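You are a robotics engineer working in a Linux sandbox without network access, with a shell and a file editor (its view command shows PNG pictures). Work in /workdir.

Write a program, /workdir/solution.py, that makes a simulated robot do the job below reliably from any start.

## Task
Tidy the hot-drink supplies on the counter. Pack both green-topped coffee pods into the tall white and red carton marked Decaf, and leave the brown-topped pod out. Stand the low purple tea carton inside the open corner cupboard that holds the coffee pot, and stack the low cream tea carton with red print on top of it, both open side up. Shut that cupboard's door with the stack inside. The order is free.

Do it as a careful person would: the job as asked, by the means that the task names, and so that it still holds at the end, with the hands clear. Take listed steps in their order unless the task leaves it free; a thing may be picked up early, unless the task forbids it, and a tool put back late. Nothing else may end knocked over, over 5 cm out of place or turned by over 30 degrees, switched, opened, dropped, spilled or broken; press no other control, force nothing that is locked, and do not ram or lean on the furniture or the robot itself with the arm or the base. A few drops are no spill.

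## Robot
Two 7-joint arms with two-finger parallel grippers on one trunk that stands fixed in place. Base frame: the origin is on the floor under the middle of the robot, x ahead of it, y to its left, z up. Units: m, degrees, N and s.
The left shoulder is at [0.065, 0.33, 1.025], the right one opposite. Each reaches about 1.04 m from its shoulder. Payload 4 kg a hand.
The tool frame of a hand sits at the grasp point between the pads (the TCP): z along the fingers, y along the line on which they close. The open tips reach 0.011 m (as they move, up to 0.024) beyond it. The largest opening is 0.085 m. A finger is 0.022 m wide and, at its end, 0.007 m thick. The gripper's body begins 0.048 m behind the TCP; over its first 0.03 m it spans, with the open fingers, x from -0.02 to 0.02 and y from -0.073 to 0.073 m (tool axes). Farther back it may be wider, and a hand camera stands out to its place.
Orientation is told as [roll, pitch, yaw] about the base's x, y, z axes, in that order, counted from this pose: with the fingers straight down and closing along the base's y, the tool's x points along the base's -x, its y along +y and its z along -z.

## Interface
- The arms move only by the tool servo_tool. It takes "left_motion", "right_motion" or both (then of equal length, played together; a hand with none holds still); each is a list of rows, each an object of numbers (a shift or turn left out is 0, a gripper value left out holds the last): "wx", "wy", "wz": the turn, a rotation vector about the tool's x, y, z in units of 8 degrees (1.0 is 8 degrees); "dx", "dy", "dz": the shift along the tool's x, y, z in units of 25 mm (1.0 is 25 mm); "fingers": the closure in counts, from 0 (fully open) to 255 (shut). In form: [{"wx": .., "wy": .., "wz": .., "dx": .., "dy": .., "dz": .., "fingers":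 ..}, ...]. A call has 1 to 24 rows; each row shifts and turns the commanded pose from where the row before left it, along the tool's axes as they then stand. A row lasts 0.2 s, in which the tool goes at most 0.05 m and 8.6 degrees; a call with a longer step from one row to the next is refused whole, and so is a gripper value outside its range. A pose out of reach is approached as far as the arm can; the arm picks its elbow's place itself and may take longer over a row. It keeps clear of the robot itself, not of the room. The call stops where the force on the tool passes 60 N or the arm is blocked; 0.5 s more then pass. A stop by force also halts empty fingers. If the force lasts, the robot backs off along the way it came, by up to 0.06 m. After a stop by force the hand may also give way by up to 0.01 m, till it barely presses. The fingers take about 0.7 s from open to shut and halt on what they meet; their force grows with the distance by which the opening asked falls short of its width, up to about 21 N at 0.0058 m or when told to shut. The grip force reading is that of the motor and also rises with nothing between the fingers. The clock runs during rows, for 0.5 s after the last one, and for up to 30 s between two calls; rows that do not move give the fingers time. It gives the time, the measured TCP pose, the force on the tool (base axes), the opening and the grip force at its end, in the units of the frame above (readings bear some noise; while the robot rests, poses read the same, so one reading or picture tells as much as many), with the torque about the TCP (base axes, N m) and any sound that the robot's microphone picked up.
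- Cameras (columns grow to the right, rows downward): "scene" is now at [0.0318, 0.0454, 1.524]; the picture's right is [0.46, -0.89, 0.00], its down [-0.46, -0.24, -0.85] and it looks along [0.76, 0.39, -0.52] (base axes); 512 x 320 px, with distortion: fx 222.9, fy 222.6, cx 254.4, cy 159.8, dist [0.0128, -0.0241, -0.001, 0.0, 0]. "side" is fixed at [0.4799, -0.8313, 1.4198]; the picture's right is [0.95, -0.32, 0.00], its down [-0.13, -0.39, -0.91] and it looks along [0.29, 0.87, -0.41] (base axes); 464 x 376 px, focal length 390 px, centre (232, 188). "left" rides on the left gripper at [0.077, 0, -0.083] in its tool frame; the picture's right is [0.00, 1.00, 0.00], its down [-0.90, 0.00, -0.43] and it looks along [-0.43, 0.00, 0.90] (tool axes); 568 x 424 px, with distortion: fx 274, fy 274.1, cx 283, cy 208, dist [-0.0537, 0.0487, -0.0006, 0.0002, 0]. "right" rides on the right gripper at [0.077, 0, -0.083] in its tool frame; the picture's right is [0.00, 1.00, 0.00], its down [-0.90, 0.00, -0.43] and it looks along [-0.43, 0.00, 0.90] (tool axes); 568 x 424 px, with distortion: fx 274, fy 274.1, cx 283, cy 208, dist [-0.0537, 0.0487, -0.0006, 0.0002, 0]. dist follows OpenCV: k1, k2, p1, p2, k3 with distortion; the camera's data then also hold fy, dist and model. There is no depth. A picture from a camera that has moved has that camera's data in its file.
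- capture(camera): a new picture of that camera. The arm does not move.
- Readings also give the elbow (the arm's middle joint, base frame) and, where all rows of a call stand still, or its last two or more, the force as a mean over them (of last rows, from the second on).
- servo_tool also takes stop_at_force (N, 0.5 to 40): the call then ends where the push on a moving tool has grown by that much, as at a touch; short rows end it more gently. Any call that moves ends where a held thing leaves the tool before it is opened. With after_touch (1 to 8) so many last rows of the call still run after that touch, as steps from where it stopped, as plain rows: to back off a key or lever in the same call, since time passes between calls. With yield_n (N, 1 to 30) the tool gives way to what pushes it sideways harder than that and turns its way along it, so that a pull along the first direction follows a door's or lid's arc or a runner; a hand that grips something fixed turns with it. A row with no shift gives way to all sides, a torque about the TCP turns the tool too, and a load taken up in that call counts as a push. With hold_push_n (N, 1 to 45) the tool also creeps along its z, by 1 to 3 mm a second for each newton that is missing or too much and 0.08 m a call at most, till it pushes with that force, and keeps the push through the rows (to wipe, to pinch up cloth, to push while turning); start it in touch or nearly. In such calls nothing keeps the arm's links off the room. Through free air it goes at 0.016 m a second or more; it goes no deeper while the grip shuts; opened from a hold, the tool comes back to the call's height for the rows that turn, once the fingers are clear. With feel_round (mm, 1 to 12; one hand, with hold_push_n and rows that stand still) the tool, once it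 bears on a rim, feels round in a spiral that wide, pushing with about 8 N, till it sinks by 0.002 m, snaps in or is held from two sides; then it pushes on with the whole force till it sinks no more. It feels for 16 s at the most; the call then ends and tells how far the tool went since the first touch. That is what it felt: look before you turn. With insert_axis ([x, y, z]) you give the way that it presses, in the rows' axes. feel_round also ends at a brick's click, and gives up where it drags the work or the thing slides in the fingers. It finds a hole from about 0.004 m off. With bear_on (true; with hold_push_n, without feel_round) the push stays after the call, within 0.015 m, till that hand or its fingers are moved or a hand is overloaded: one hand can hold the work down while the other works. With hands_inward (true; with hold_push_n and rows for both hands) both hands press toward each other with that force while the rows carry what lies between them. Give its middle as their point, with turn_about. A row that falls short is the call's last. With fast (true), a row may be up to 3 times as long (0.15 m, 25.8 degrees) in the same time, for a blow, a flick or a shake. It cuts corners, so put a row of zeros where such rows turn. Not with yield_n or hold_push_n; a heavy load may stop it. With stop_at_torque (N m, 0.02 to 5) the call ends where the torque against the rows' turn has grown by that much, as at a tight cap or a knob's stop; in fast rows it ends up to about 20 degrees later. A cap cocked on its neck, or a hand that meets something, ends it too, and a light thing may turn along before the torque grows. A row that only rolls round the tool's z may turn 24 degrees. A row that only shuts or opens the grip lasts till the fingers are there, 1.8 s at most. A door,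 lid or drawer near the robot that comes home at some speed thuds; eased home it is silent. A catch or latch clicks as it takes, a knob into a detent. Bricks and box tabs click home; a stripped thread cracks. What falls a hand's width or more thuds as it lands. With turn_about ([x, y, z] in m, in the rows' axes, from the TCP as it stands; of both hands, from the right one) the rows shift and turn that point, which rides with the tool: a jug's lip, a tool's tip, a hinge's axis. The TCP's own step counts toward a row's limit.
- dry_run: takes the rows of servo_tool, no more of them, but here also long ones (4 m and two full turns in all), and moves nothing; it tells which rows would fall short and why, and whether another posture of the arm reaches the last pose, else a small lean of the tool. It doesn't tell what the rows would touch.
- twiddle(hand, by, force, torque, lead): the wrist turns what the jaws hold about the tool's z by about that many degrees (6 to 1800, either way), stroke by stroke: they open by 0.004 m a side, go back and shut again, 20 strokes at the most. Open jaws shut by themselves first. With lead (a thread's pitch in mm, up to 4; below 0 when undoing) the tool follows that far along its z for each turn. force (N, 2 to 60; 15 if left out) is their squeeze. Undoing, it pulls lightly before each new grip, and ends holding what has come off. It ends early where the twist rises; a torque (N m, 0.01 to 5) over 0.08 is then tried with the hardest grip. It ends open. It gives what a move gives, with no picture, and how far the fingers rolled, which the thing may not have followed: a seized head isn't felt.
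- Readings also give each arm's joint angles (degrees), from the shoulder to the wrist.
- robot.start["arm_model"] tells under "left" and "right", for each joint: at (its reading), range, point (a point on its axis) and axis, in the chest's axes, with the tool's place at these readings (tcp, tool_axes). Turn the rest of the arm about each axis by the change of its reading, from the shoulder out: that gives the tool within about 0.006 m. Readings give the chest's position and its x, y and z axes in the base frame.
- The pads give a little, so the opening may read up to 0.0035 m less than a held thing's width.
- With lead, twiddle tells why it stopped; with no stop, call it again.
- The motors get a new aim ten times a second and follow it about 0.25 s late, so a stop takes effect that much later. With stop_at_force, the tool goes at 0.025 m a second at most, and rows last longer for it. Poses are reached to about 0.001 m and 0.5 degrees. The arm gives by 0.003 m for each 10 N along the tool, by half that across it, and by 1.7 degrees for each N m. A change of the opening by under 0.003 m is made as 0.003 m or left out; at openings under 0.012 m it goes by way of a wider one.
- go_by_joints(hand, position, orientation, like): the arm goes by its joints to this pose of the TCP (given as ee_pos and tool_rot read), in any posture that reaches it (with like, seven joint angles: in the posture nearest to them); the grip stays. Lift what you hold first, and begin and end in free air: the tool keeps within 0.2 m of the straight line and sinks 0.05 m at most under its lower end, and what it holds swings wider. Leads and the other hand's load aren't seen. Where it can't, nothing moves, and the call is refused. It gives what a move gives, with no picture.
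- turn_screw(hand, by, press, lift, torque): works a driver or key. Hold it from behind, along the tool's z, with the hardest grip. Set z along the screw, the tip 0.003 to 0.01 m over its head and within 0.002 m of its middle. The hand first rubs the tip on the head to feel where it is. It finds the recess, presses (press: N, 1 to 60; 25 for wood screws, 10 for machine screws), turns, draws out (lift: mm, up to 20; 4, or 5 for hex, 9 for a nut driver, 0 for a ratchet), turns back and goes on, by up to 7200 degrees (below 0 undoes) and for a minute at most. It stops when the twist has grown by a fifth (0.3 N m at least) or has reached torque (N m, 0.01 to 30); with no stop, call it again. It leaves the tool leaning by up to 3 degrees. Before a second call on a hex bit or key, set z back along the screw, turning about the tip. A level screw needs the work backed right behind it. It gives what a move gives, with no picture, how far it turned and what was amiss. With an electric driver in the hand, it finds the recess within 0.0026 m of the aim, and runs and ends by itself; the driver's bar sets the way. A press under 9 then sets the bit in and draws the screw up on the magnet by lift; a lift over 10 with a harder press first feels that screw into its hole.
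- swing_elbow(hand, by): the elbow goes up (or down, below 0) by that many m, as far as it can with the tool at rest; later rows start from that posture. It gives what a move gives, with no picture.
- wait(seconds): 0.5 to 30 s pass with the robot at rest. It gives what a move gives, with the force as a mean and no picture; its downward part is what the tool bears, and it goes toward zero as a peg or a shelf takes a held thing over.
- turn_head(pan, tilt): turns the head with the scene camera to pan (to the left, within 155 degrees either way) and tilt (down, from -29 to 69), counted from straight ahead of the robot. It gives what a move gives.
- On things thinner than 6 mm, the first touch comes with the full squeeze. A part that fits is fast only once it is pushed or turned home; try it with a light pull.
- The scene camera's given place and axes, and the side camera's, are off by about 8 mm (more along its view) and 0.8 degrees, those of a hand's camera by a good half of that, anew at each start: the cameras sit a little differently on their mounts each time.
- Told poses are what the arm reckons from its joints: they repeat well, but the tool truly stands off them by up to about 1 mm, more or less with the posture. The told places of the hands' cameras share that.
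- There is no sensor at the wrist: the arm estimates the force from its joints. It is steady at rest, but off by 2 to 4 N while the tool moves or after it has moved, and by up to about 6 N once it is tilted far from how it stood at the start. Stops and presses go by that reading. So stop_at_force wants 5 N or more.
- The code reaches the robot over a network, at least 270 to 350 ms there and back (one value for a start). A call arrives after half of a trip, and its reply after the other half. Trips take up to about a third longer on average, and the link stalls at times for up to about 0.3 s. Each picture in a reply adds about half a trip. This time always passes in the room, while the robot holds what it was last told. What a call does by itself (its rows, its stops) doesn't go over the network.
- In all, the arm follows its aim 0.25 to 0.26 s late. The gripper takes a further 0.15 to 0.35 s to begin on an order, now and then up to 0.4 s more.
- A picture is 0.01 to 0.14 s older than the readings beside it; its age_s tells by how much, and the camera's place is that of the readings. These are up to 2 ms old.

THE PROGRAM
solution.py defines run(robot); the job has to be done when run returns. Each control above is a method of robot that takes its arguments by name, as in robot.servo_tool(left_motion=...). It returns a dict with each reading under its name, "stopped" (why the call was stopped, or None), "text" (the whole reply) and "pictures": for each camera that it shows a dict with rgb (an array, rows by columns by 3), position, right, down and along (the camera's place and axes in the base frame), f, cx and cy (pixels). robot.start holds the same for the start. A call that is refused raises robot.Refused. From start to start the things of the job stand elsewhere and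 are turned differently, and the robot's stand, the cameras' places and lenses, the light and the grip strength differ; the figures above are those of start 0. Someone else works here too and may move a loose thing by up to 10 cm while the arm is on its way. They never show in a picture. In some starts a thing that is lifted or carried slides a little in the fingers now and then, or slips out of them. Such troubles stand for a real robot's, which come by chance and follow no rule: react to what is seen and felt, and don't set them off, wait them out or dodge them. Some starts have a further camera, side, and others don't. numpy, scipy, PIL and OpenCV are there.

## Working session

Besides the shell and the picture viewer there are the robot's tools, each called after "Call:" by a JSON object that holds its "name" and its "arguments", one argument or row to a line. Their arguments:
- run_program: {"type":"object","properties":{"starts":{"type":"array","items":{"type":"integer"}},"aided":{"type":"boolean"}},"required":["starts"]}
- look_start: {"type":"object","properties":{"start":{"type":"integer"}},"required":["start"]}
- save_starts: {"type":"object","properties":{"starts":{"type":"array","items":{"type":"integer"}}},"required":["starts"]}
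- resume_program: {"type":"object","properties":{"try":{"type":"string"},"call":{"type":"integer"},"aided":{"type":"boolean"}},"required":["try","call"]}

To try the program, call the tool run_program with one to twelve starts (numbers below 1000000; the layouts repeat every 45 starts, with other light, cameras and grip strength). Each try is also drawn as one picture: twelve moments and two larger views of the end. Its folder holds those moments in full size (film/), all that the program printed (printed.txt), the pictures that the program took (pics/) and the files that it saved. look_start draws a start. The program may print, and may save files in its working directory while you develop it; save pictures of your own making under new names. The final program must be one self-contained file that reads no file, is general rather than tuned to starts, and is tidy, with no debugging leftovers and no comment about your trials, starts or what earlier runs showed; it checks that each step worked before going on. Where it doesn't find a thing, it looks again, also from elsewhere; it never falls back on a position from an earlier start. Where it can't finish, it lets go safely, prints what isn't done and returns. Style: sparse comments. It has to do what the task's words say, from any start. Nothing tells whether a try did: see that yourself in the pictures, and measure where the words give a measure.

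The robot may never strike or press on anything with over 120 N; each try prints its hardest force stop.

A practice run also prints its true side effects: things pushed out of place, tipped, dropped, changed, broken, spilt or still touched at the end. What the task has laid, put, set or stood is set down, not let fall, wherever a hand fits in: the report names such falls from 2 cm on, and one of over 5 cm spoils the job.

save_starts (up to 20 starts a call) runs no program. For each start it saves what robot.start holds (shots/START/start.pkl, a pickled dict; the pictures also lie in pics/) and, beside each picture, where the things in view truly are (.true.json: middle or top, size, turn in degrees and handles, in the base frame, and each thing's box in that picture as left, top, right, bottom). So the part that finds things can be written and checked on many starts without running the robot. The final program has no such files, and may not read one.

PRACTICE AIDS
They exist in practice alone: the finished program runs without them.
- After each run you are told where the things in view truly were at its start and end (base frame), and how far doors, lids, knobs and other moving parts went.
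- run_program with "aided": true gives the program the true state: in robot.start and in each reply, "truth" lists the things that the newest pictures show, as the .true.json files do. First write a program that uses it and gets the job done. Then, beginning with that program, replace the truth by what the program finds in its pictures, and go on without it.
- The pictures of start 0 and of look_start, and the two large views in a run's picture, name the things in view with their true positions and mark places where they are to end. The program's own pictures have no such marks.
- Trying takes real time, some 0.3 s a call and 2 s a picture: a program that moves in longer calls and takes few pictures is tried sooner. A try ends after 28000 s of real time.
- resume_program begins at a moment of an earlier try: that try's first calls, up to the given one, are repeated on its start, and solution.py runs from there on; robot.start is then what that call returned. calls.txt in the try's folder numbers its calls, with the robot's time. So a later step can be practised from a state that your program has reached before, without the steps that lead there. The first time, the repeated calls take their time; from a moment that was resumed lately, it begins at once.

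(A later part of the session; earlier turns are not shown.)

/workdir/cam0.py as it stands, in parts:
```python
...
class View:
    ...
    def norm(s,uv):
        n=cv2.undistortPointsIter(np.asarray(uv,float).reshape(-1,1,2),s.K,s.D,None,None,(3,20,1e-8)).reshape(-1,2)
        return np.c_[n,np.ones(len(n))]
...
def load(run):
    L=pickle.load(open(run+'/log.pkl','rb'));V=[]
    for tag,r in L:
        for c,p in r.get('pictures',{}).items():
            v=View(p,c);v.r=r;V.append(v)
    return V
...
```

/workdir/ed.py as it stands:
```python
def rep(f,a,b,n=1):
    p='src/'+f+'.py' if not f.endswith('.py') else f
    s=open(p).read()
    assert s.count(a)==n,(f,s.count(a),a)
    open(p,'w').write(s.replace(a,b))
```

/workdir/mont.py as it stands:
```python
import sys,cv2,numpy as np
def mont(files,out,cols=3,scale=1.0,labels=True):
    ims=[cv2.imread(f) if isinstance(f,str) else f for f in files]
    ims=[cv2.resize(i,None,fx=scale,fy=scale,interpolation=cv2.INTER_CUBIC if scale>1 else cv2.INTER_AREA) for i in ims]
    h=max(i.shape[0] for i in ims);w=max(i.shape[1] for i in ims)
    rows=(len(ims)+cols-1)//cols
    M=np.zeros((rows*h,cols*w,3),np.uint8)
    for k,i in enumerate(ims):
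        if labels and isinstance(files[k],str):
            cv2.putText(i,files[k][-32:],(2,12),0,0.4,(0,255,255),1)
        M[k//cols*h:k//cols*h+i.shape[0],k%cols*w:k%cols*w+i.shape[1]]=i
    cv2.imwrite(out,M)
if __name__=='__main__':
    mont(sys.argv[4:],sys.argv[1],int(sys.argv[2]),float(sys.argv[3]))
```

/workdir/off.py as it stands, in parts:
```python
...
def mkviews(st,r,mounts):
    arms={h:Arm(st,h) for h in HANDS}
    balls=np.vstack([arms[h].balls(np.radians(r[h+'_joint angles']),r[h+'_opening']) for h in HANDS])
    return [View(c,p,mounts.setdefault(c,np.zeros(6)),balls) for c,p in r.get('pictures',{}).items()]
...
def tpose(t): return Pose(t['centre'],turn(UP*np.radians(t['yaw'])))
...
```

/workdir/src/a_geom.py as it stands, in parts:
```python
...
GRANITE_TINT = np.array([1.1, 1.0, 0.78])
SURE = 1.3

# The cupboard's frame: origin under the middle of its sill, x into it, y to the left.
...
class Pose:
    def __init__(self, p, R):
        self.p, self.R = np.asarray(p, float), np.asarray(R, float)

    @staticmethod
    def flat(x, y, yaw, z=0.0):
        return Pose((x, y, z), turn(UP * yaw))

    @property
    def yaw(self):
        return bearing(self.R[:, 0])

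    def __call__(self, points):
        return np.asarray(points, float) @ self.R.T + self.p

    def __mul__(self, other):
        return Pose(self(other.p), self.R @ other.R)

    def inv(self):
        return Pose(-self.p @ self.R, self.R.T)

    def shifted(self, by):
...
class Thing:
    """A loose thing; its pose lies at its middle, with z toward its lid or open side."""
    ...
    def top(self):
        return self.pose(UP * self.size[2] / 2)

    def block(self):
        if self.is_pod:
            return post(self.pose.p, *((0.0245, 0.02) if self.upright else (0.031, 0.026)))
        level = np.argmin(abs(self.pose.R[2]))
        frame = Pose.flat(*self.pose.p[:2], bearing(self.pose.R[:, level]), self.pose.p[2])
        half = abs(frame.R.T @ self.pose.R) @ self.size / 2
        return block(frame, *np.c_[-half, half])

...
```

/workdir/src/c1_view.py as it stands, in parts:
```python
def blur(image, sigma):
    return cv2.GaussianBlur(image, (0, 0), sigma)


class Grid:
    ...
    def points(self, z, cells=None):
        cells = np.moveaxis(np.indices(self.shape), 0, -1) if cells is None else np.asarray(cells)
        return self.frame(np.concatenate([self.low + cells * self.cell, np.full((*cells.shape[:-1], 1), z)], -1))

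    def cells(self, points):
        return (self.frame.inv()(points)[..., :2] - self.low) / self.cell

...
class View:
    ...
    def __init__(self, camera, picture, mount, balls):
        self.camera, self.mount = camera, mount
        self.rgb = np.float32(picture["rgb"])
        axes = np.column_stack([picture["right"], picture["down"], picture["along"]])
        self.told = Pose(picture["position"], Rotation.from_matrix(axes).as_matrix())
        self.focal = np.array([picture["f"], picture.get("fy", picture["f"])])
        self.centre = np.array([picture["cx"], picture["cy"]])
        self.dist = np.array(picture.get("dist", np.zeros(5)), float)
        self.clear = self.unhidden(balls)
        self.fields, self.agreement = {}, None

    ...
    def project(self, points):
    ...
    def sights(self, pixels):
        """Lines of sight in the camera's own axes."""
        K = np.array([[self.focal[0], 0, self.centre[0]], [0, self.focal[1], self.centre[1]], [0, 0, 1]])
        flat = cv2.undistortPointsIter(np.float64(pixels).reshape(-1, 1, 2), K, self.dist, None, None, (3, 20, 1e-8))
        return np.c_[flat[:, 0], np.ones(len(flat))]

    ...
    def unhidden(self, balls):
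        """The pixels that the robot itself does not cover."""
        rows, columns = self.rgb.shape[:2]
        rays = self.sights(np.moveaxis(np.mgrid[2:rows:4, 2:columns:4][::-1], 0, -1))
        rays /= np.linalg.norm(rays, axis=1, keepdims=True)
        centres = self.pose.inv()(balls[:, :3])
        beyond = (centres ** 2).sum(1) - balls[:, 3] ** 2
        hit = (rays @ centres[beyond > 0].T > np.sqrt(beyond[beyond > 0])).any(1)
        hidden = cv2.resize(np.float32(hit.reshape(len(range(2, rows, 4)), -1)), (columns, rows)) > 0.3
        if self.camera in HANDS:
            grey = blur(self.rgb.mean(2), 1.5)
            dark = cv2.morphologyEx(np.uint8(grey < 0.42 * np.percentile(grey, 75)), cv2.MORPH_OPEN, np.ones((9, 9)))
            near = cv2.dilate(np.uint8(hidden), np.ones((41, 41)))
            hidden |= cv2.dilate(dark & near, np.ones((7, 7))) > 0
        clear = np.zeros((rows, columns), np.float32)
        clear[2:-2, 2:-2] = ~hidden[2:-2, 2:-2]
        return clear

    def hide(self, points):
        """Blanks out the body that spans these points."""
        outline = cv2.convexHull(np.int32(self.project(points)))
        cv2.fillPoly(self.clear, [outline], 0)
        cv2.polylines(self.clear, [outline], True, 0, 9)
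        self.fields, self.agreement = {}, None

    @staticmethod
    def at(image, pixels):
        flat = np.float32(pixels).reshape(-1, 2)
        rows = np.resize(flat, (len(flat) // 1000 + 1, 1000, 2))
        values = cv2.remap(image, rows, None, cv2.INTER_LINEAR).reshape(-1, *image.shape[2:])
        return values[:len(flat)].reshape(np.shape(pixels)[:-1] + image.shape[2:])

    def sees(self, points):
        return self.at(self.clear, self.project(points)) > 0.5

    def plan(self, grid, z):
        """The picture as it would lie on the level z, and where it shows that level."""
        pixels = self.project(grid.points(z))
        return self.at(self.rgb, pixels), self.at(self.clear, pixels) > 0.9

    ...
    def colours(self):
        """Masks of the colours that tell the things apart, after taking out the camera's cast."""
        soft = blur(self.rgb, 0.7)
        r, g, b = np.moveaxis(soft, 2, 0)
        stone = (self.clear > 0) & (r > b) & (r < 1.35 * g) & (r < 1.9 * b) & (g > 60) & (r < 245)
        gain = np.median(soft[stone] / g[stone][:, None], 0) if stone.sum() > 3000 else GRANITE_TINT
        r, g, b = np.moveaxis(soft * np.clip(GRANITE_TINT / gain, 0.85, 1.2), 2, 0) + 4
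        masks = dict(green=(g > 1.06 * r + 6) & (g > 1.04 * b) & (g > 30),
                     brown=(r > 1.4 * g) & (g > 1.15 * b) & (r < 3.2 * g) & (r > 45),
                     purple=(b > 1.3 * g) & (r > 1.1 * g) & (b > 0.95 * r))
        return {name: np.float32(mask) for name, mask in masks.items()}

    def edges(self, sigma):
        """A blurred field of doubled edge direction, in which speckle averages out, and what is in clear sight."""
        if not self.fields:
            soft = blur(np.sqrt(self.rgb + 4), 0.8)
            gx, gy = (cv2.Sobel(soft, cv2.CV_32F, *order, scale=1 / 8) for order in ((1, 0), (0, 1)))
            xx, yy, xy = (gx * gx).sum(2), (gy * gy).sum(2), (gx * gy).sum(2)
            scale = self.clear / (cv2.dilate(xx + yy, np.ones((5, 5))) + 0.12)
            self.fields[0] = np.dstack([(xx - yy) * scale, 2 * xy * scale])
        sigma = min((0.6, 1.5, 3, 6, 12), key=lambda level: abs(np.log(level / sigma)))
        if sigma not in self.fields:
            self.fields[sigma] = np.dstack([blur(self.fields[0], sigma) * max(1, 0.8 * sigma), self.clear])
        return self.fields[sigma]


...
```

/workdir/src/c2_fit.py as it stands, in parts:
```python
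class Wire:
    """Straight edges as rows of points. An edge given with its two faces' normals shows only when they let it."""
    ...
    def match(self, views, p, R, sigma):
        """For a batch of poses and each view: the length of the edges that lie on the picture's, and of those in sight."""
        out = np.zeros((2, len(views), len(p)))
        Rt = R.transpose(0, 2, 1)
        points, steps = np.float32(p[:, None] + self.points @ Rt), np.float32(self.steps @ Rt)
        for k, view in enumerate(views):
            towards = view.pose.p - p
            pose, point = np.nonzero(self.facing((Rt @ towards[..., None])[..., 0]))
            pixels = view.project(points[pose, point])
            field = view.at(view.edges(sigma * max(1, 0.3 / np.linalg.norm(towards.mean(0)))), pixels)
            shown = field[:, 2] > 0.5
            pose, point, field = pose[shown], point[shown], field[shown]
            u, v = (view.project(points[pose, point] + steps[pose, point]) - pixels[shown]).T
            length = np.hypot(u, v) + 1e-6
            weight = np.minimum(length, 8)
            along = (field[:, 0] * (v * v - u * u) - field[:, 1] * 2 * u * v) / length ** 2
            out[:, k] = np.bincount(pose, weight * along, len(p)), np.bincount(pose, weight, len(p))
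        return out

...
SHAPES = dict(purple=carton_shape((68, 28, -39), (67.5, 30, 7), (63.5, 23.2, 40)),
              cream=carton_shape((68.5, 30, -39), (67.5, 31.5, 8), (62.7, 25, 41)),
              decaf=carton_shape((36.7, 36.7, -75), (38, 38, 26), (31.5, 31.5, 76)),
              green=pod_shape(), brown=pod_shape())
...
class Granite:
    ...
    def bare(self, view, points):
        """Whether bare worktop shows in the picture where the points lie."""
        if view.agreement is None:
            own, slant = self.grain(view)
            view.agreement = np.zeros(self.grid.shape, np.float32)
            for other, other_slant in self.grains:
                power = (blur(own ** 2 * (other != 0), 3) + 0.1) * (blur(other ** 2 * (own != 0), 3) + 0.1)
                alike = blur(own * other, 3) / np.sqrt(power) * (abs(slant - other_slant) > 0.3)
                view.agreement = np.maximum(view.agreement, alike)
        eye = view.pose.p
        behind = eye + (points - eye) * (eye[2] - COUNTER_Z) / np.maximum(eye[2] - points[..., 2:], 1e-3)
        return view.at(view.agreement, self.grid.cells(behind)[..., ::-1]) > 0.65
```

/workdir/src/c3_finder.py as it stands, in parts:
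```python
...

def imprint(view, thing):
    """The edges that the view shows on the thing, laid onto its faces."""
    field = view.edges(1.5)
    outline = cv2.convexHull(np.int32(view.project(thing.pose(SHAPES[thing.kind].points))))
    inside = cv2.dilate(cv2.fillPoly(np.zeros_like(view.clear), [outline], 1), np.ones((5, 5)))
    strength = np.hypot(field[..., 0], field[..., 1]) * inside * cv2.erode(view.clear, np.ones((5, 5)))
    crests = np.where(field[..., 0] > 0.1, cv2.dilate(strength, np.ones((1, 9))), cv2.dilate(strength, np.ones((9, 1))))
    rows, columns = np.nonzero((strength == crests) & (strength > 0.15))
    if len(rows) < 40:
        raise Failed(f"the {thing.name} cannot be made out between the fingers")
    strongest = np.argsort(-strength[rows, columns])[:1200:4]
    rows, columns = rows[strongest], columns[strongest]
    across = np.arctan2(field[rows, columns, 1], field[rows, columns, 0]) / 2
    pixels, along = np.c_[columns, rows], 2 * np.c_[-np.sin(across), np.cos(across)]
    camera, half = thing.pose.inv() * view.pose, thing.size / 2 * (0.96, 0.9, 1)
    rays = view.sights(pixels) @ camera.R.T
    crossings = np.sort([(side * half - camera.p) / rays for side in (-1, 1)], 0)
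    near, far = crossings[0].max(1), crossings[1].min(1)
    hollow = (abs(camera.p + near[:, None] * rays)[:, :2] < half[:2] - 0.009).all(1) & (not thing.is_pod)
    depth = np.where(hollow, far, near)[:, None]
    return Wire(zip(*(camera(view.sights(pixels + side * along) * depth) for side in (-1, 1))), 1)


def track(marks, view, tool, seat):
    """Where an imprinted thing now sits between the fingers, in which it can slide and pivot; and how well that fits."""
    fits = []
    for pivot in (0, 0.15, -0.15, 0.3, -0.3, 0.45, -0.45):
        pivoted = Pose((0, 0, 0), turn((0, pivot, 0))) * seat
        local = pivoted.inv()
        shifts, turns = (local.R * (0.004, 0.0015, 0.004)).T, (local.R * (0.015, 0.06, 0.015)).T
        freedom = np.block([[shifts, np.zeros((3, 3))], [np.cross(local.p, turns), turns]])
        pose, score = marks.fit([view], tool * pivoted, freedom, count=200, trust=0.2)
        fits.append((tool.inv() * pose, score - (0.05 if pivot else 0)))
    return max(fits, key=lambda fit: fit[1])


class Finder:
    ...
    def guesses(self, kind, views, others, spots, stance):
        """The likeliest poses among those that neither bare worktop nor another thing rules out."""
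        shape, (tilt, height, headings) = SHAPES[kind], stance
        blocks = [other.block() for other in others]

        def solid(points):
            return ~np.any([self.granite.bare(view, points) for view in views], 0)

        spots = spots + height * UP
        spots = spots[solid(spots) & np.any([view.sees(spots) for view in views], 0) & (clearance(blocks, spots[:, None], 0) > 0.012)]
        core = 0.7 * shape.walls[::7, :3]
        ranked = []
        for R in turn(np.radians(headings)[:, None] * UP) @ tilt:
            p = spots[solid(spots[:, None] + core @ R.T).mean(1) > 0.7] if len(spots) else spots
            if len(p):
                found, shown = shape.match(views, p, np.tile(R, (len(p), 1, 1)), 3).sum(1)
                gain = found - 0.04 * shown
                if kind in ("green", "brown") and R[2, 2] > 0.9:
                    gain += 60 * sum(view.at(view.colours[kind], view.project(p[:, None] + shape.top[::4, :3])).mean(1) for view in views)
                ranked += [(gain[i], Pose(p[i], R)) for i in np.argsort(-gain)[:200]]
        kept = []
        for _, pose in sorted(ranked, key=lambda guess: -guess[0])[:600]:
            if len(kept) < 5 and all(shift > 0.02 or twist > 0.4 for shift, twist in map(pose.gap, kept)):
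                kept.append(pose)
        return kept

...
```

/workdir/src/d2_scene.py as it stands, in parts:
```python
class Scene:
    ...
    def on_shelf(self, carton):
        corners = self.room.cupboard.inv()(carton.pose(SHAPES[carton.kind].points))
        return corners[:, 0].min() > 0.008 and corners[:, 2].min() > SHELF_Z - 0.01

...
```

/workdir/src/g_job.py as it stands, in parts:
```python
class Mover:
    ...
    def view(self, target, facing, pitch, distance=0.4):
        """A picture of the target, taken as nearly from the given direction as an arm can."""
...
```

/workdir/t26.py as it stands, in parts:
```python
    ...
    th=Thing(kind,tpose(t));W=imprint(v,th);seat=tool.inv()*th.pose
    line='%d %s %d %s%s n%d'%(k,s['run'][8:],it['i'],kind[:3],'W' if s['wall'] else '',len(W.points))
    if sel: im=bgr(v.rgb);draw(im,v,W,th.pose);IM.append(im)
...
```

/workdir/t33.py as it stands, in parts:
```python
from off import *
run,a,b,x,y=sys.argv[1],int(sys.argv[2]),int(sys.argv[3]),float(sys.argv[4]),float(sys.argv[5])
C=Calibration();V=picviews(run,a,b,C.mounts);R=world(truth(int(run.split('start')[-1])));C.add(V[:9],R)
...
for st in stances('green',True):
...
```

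```bash
cd /workdir; cp held.pkl held_old.pkl; python t25.py runs/020_start2 runs/020_start3 runs/020_start4 runs/020_start6 runs/020_start10 runs/020_start11 runs/020_start14 | tail -1; mv held.pkl held_new.pkl; cat > t35.py <<'E'
from off import *
src=open('src/c3_finder.py').read()
mode=sys.argv[1]
if mode=='b':
    a=src.index('def imprint');b=src.index('def track')
    f=src[a:b].replace('''    depth = np.where(hollow, far, near)[:, None]
    return Wire(zip(*(camera(view.sights(pixels + side * along) * depth) for side in (-1, 1))), 1)''','''    depth = near[:, None]
    return Wire(zip(*(camera(view.sights(pixels + side * along) * depth)[~hollow] for side in (-1, 1))), 1)''');exec(f)
for name in('held_old.pkl','held_new.pkl'):
  for k,s in enumerate(pickle.load(open(name,'rb'))):
    it=s['items'][0];t=it['t']
    if 'pod' in t['name']: continue
    v=mkviews(s['st'],it['r'],s['mounts'])[0];tool=Pose(*it['tool']);kind='purple'
    if v.at(v.colours['purple'],v.project(tpose(t)(SHAPES['purple'].walls[:,:3]))).mean()<0.005: kind='cream'
    th=Thing(kind,tpose(t));W=imprint(v,th);seat=seen=tool.inv()*th.pose
    line='%s %d %s%s n%d'%(s['run'][6:].replace('_start','_'),it['i'],kind[:3],'W' if s['wall'] else '',len(W.points))
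    for it in s['items'][1:]:
        v=mkviews(s['st'],it['r'],s['mounts'])[0];tool=Pose(*it['tool']);t=it['t']
        p,sc=track(W,v,tool,seen)
        if sc>0.13: seen=p
        p=tool*p
        line+=' | %.2f e%.0f t%.0f/%d'%(sc,1000*np.linalg.norm(p.p-t['centre']),np.degrees(np.arccos(min(1,p.R[2,2]))),t['tilt'])
    print(line)
E
python t35.py a > /tmp/a.txt & python t35.py b > /tmp/b.txt; wait; paste -d'\n' /tmp/a.txt /tmp/b.txt | cut -c1-150
```

```text
33
18_24 185 pur n300 | 0.40 e1 t0/0 | 0.33 e4 t1/0 | 0.32 e4 t2/0
18_24 185 pur n163 | 0.42 e2 t1/0 | 0.39 e4 t1/0 | 0.42 e4 t1/0
18_24 226 cre n300 | 0.41 e1 t0/0 | 0.35 e1 t1/0 | 0.35 e2 t1/0
18_24 226 cre n151 | 0.42 e2 t1/0 | 0.43 e2 t1/0 | 0.44 e3 t1/0
18_24 247 cre n300 | 0.41 e1 t0/0 | 0.36 e1 t0/0 | 0.32 e1 t0/0 | 0.34 e1 t0/0
18_24 247 cre n157 | 0.40 e1 t0/0 | 0.41 e2 t1/0 | 0.38 e2 t1/0 | 0.42 e2 t0/0
19_0 86 pur n300 | 0.36 e4 t1/0 | 0.38 e6 t1/1 | 0.36 e6 t3/3
19_0 86 pur n186 | 0.37 e5 t1/0 | 0.38 e6 t2/1 | 0.35 e6 t3/3
19_0 183 cre n300 | 0.43 e1 t0/0 | 0.37 e3 t0/0 | 0.43 e3 t0/0 | 0.36 e3 t0/0
19_0 183 cre n172 | 0.42 e2 t1/0 | 0.38 e3 t1/0 | 0.41 e3 t1/0 | 0.38 e3 t1/0
19_5 120 purW n300 | 0.32 e2 t4/3
19_5 120 purW n112 | 0.29 e11 t30/3
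19_5 161 purW n300 | 0.35 e1 t2/3
19_5 161 purW n124 | 0.32 e19 t12/3
19_5 237 purW n300 | 0.33 e1 t3/3
19_5 237 purW n109 | 0.32 e2 t0/3
19_5 901 cre n300 | 0.31 e7 t11/13
19_5 901 cre n161 | 0.35 e11 t13/13
19_5 941 cre n300 | 0.38 e3 t2/1 | 0.34 e4 t2/0 | 0.30 e3 t1/2
19_5 941 cre n153 | 0.42 e3 t1/1 | 0.37 e3 t0/0 | 0.39 e3 t1/2
19_5 966 cre n300 | 0.42 e0 t1/1 | 0.42 e2 t0/0 | 0.39 e2 t0/0 | 0.41 e2 t1/1
19_5 966 cre n153 | 0.40 e1 t1/1 | 0.38 e3 t0/0 | 0.40 e3 t0/0 | 0.38 e3 t1/1
19_8 91 cre n300 | 0.45 e1 t0/0 | 0.32 e3 t1/0 | 0.33 e3 t1/0
19_8 91 cre n155 | 0.46 e2 t1/0 | 0.42 e4 t1/0 | 0.46 e4 t1/0
19_8 113 cre n300 | 0.47 e1 t0/0 | 0.35 e2 t1/0 | 0.34 e2 t1/0 | 0.33 e1 t1/0
19_8 113 cre n173 | 0.45 e1 t0/0 | 0.40 e2 t1/0 | 0.42 e2 t2/0 | 0.40 e2 t2/0
19_14 79 purW n300 | 0.37 e1 t2/2
19_14 79 purW n147 | 0.32 e16 t52/2
19_14 118 purW n300 | 0.37 e1 t1/2
19_14 118 purW n168 | 0.34 e1 t1/2
19_14 154 purW n300 | 0.38 e1 t0/1
19_14 154 purW n146 | 0.37 e1 t0/1
19_14 191 purW n300 | 0.26 e1 t1/3
19_14 191 purW n197 | 0.31 e0 t1/3
19_14 996 pur n300 | 0.46 e1 t1/1 | 0.34 e3 t3/3 | 0.33 e4 t3/3
19_14 996 pur n180 | 0.48 e2 t0/1 | 0.43 e4 t3/3 | 0.43 e5 t3/3
19_14 1018 cre n300 | 0.45 e1 t1/1
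19_14 1018 cre n157 | 0.46 e2 t1/1
19_14 1056 cre n300 | 0.48 e1 t0/0
19_14 1056 cre n161 | 0.45 e2 t0/0
19_14 1094 cre n300 | 0.48 e1 t0/0 | 0.42 e1 t1/1
19_14 1094 cre n148 | 0.45 e1 t0/0 | 0.41 e2 t1/1
19_14 1133 cre n300 | 0.49 e1 t0/0 | 0.48 e1 t0/0 | 0.40 e2 t0/1 | 0.49 e1 t0/1
19_14 1133 cre n154 | 0.46 e1 t0/0 | 0.45 e1 t0/0 | 0.42 e2 t0/1 | 0.48 e2 t0/1
19_26 98 cre n300 | 0.45 e1 t0/0 | 0.44 e2 t0/0 | 0.45 e1 t0/0
19_26 98 cre n146 | 0.37 e2 t0/0 | 0.35 e3 t3/0 | 0.40 e3 t3/0
19_26 123 cre n300 | 0.40 e1 t0/1
19_26 123 cre n165 | 0.39 e3 t3/1
19_26 182 purW n300 | 0.32 e1 t3/3
19_26 182 purW n152 | 0.32 e2 t2/3
19_26 220 purW n300 | 0.30 e1 t3/3 | 0.21 e3 t3/4 | 0.21 e3 t3/4
19_26 220 purW n130 | 0.36 e11 t14/3 | 0.35 e13 t15/4 | 0.35 e14 t16/4
19_26 278 pur n300 | 0.36 e2 t0/0 | 0.31 e5 t3/5 | 0.30 e5 t3/5
19_26 278 pur n179 | 0.39 e4 t0/0 | 0.35 e4 t3/5 | 0.36 e4 t3/5
19_26 301 cre n300 | 0.41 e1 t0/0 | 0.39 e1 t0/0 | 0.33 e2 t0/0 | 0.40 e1 t0/0
19_26 301 cre n176 | 0.39 e1 t0/0 | 0.35 e2 t0/0 | 0.37 e2 t0/0 | 0.42 e2 t0/0
19_40 88 creW n300 | 0.39 e2 t0/3 | 0.27 e1 t0/2 | 0.28 e1 t0/3
19_40 88 creW n135 | 0.38 e7 t11/3 | 0.40 e7 t11/2 | 0.41 e7 t11/3
19_40 147 cre n300 | 0.44 e1 t0/0 | 0.40 e2 t1/0 | 0.36 e3 t1/1
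19_40 147 cre n177 | 0.46 e2 t1/0 | 0.43 e2 t1/0 | 0.41 e3 t0/1
19_40 203 cre n300 | 0.49 e1 t0/0 | 0.42 e0 t1/1 | 0.48 e1 t0/0 | 0.45 e2 t0/0
19_40 203 cre n189 | 0.47 e1 t0/0 | 0.42 e1 t1/1 | 0.46 e1 t0/0 | 0.48 e2 t0/0
20_2 85 cre n300 | 0.38 e3 t1/0 | 0.30 e3 t1/0
20_2 85 cre n201 | 0.41 e3 t1/0 | 0.34 e4 t1/0
20_2 129 pur n300 | 0.37 e2 t0/0 | 0.36 e1 t0/0 | 0.34 e1 t1/0
20_2 129 pur n120 | 0.36 e2 t1/0 | 0.36 e2 t1/0 | 0.39 e1 t1/0
20_2 151 cre n300 | 0.43 e1 t1/1 | 0.36 e3 t4/6 | 0.38 e3 t4/6 | 0.33 e3 t4/5
20_2 151 cre n144 | 0.41 e2 t0/1 | 0.35 e10 t5/6 | 0.41 e4 t7/6 | 0.32 e11 t3/5
20_3 81 pur n300 | 0.50 e1 t0/0 | 0.40 e1 t0/0 | 0.39 e2 t0/0
20_3 81 pur n189 | 0.51 e1 t0/0 | 0.46 e1 t0/0 | 0.44 e2 t0/0
20_3 103 cre n300 | 0.51 e1 t0/0 | 0.45 e2 t0/0 | 0.42 e1 t0/0 | 0.41 e1 t0/0
20_3 103 cre n189 | 0.51 e1 t0/0 | 0.47 e2 t0/0 | 0.44 e1 t0/0 | 0.44 e1 t0/0
20_4 81 purW n300 | 0.26 e1 t1/2 | 0.24 e1 t1/2 | 0.24 e2 t0/1
20_4 81 purW n181 | 0.28 e30 t74/2 | 0.41 e45 t89/2 | 0.44 e44 t89/1
20_4 101 cre n300 | 0.40 e4 t1/0 | 0.39 e4 t1/0 | 0.36 e5 t1/0
20_4 101 cre n163 | 0.40 e4 t0/0 | 0.40 e4 t0/0 | 0.40 e4 t1/0
20_4 124 cre n300 | 0.46 e1 t0/0 | 0.30 e1 t1/0 | 0.33 e1 t1/0 | 0.30 e1 t2/0
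20_4 124 cre n169 | 0.46 e1 t1/0 | 0.38 e1 t1/0 | 0.39 e1 t1/0 | 0.40 e1 t2/0
20_6 78 cre n300 | 0.44 e1 t0/0 | 0.29 e1 t0/0 | 0.27 e2 t0/0
20_6 78 cre n190 | 0.42 e1 t0/0 | 0.38 e1 t0/0 | 0.38 e3 t0/0
20_6 101 cre n300 | 0.48 e2 t2/0 | 0.39 e2 t2/0 | 0.39 e1 t2/0 | 0.37 e1 t1/0
20_6 101 cre n187 | 0.45 e2 t2/0 | 0.40 e2 t2/0 | 0.40 e2 t2/0 | 0.39 e2 t2/0
20_10 81 cre n300 | 0.43 e2 t1/0 | 0.34 e2 t1/0 | 0.33 e2 t2/0
20_10 81 cre n157 | 0.44 e5 t1/0 | 0.42 e5 t1/0 | 0.45 e5 t0/0
20_10 104 cre n300 | 0.50 e1 t0/0 | 0.37 e1 t0/0 | 0.42 e1 t0/0 | 0.34 e1 t0/0
20_10 104 cre n149 | 0.46 e0 t1/0 | 0.32 e1 t1/0 | 0.36 e2 t1/0 | 0.35 e2 t1/0
20_11 77 cre n300 | 0.41 e1 t0/0
20_11 77 cre n166 | 0.47 e2 t1/0
20_11 113 cre n300 | 0.41 e3 t1/0 | 0.41 e3 t2/1 | 0.40 e3 t1/0
20_11 113 cre n183 | 0.46 e2 t1/0 | 0.45 e3 t1/1 | 0.46 e3 t1/0
20_11 135 creW n300 | 0.36 e1 t1/2 | 0.25 e2 t1/1
20_11 135 creW n181 | 0.37 e1 t1/2 | 0.38 e2 t1/1
20_11 176 cre n300 | 0.45 e1 t0/0 | 0.43 e2 t0/0 | 0.39 e2 t0/0 | 0.41 e2 t1/0
20_11 176 cre n157 | 0.44 e2 t1/0 | 0.43 e2 t1/0 | 0.41 e2 t1/0 | 0.44 e2 t0/0
20_14 110 purW n300 | 0.26 e1 t1/2 | 0.23 e2 t1/2 | 0.25 e2 t1/2
20_14 110 purW n174 | 0.28 e4 t0/2 | 0.30 e1 t1/2 | 0.33 e1 t0/2
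20_14 132 pur n300 | 0.41 e3 t1/0 | 0.38 e2 t1/1 | 0.35 e3 t1/1
20_14 132 pur n153 | 0.46 e9 t1/0 | 0.44 e9 t1/1 | 0.44 e11 t1/1
20_14 156 cre n300 | 0.42 e2 t3/3 | 0.40 e1 t3/3 | 0.33 e1 t2/3 | 0.41 e2 t2/3
20_14 156 cre n150 | 0.42 e4 t1/3 | 0.41 e4 t1/3 | 0.39 e4 t0/3 | 0.42 e4 t0/3
```

```bash
cd /workdir; cat > e40.py <<'E'
from ed import rep
# memory and the white mask
rep('c1_view','''        self.rgb = np.float32(picture["rgb"])
''','''        self.pixels = np.array(picture["rgb"], np.uint8)
''')
rep('c1_view','''    @property
    def pose(self):''','''    @property
    def rgb(self):
        return np.float32(self.pixels)

    @property
    def pose(self):''')
rep('c1_view','rows, columns = self.rgb.shape[:2]','rows, columns = self.pixels.shape[:2]')
rep('c1_view','''        clear = np.zeros((rows, columns), np.float32)
''','''        clear = np.zeros((rows, columns), np.uint8)
''')
rep('c1_view','''    def hide(self, points):
        """Blanks out the body that spans these points."""
        outline = cv2.convexHull(np.int32(self.project(points)))
        cv2.fillPoly(self.clear, [outline], 0)
        cv2.polylines(self.clear, [outline], True, 0, 9)
        self.fields, self.agreement = {}, None
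''','''    def cover(self, points, border):
        """The pixels of the body that spans these points, and those round it."""
        outline = cv2.convexHull(np.int32(self.project(points)))
        return cv2.polylines(cv2.fillPoly(np.zeros_like(self.clear), [outline], 1), [outline], True, 1, 2 * border + 1) > 0

    def hide(self, points):
        self.clear[self.cover(points, 4)] = 0
        self.fields, self.agreement = {}, None
''')
rep('c1_view','''        return self.at(self.clear, self.project(points)) > 0.5
''','''        return self.at(self.clear, self.project(points)) > 0
''')
rep('c1_view','''self.at(self.clear, pixels) > 0.9''','''self.at(np.float32(self.clear), pixels) > 0.9''')
rep('c1_view','''        r, g, b = np.moveaxis(soft * np.clip(GRANITE_TINT / gain, 0.85, 1.2), 2, 0) + 4
''','''        r, g, b = np.moveaxis(soft * np.float32(np.clip(GRANITE_TINT / gain, 0.85, 1.2)), 2, 0) + 4
''')
rep('c1_view','''                     purple=(b > 1.3 * g) & (r > 1.1 * g) & (b > 0.95 * r))
        return {name: np.float32(mask) for name, mask in masks.items()}
''','''                     purple=(b > 1.3 * g) & (r > 1.1 * g) & (b > 0.95 * r),
                     white=(abs(blur(b, 2) / blur(r, 2) - 0.99) < 0.11) & (g > 60))
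        return {name: np.uint8(mask) for name, mask in masks.items()}
''')
rep('c1_view','''            self.fields[0] = np.dstack([(xx - yy) * scale, 2 * xy * scale])
''','''            self.fields[0] = np.float16(np.dstack([(xx - yy) * scale, 2 * xy * scale]))
''')
rep('c1_view','''            self.fields[sigma] = np.dstack([blur(self.fields[0], sigma) * max(1, 0.8 * sigma), self.clear])
''','''            field = blur(np.float32(self.fields[0]), sigma) * max(1, 0.8 * sigma)
            self.fields[sigma] = np.int16(np.dstack([field, self.clear]) / EDGE_UNIT)
''')
rep('a_geom','''SURE = 1.3
''','''EDGE_UNIT = 1 / 3000
SURE = 1.3
''')
rep('c2_fit','''            field = view.at(view.edges(sigma * max(1, 0.3 / np.linalg.norm(towards.mean(0)))), pixels)
''','''            field = EDGE_UNIT * view.at(view.edges(sigma * max(1, 0.3 / np.linalg.norm(towards.mean(0)))), pixels)
''')
rep('c2_fit','''        return view.at(view.agreement, self.grid.cells(behind)[..., ::-1]) > 0.65
''','''        agrees = view.at(view.agreement, self.grid.cells(behind)[..., ::-1]) > 0.65
        return agrees & (view.at(view.colours["white"], view.project(points)) == 0)
''')
rep('c3_finder','''    field = view.edges(1.5)
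    outline = cv2.convexHull(np.int32(view.project(thing.pose(SHAPES[thing.kind].points))))
    inside = cv2.dilate(cv2.fillPoly(np.zeros_like(view.clear), [outline], 1), np.ones((5, 5)))
''','''    field, inside = EDGE_UNIT * view.edges(1.5), view.cover(thing.outline, 2)
''')
rep('a_geom','''    def block(self):
        if self.is_pod:''','''    @property
    def outline(self):
        return self.pose(SHAPES[self.kind].points)

    def block(self):
        if self.is_pod:''')
rep('d2_scene','carton.pose(SHAPES[carton.kind].points)','carton.outline')
rep('c3_finder','''        core = 0.7 * shape.walls[::7, :3]
        ranked = []
''','''        core, ranked = 0.7 * shape.walls[::7, :3], []
        if tilt[2, 2] > 0.9:
            skin, tints = shape.top[::4, :3], [view.colours.get(kind) for view in views]
        else:
            skin, tints = core, [view.colours["white"].copy() for view in views]
            for (view, tint), other in itertools.product(zip(views, tints), others):
                tint[view.cover(other.outline, 2)] = 0
''')
rep('c3_finder','''                if kind in ("green", "brown") and R[2, 2] > 0.9:
                    gain += 60 * sum(view.at(view.colours[kind], view.project(p[:, None] + shape.top[::4, :3])).mean(1) for view in views)
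''','''                if kind in ("green", "brown"):
                    gain += 60 * sum(view.at(tint, view.project(p[:, None] + skin @ R.T)).mean(1) for view, tint in zip(views, tints))
''')
E
python e40.py; python t33.py runs/020_start26 60 86 0.669 -0.238 v/a.png & python t33.py runs/020_start1 75 99 0.834 -0.035 v/b.png > /tmp/b.txt; wait; cat /tmp/b.txt
```

```text
[('decaf', array([ 0.812, -0.021,  0.965])), ('purple', array([0.911, 0.069, 0.929])), ('cream', array([0.705, 0.148, 0.929])), ('brown', array([ 0.791, -0.301,  0.91 ])), ('green', array([ 0.543, -0.075,  0.91 ])), ('green', array([ 0.67 , -0.239,  0.911]))]
-1.2 [ 6.622 -4.123 -1.   ] [ 0. -0. -1.] [1197.917    0.118      nan    0.   ] 7
-1.2 [ 6.619 -4.189 -1.   ] [ 0. -0. -1.] [1197.93     0.118      nan    0.   ] 7
7.0 [ 0.774 -0.799  0.   ] [ 0.971 -0.163  0.174] [1149.936    0.368      nan    0.005] 7
-5.0 [ 5.54  -5.553  0.   ] [-0.001  0.985  0.174] [1201.959    0.113    0.       0.   ] 7
-5.5 [ 5.199 -4.869  0.   ] [-0.262 -0.949  0.174] [1193.516    0.099    0.       0.   ] 7
-5.5 [ 6.505 -9.419  0.   ] [-0.984  0.04   0.174] [1257.283    0.101    0.       0.038] 7
6.8 [ 0.675 -0.765  0.   ] [ 0.974 -0.143  0.174] [1149.665    0.361      nan    0.006] 7
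7.046921862258264
global 7.046921862258264
[('decaf', array([ 0.903, -0.043,  0.965])), ('purple', array([0.887, 0.142, 0.929])), ('cream', array([0.656, 0.   , 0.929])), ('brown', array([ 0.707, -0.341,  0.91 ])), ('green', array([ 0.547, -0.236,  0.91 ])), ('green', array([ 0.834, -0.037,  0.911]))]
-0.6 [ 7.118 -3.995 -1.   ] [ 0. -0. -1.] [1022.67     0.133      nan    0.006] 7
8.2 [-0.236 -1.576  0.   ] [ 0.969 -0.174  0.174] [1022.839    0.418      nan    0.   ] 7
7.7 [-0.639 -1.86   0.   ] [ 0.975 -0.14   0.174] [1024.288    0.403      nan    0.   ] 7
-3.9 [ 8.449 -7.637  0.   ] [0.188 0.967 0.174] [1002.117    0.145    0.       0.   ] 7
-9.0 [24.978  0.272  0.   ] [-0.925 -0.337  0.174] [1032.765    0.233    0.       0.   ] 7
2.1 [ 1.085 -3.779  0.   ] [ 0.889 -0.423  0.174] [1003.683    0.221      nan    0.   ] 7
8.181935872596002
global 8.181935872596002
```

```bash
cd /workdir; ls; wc -l src/*.py; cat mk.sh; cat ed.py
```

```text
base0.py
cam0.py
dev0.py
dev_run.py
dev_truth.py
e40.py
ed.py
ex1.py
ex2.py
ex3.py
ex4.py
fe2.py
fe3.py
fe4.py
feas.py
held_new.pkl
held_old.pkl
kin.py
lg.py
mk.sh
mont.py
mv.py
off.py
off6.npy
pics
rp.py
runs
rv.py
shots
solution.py
src
start0
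t1.py
t10.py
t11.py
t12.py
t13.py
t14.py
t15.py
t16.py
t17.py
t18.py
t19.py
t2.py
t20.py
t21.py
t22.py
t23.py
t24.py
t25.py
t26.py
t27.py
t28.py
t29.py
t3.py
t30.py
t31.py
t32.py
t33.py
t34.py
t35.py
t4.py
t5.py
t6.py
t7.py
t8.py
t9.py
tr.py
v
x1.py
x2.py
  221 src/a_geom.py
  217 src/b_arm.py
  149 src/c1_view.py
  244 src/c2_fit.py
  141 src/c3_finder.py
   66 src/d1_body.py
  123 src/d2_scene.py
  301 src/e_plan.py
   75 src/f_goals.py
  430 src/g_job.py
 1967 total
cat src/*.py $1 dev_run.py > solution.py
def rep(f,a,b,n=1):
    p='src/'+f+'.py' if not f.endswith('.py') else f
    s=open(p).read()
    assert s.count(a)==n,(f,s.count(a),a)
    open(p,'w').write(s.replace(a,b))
```

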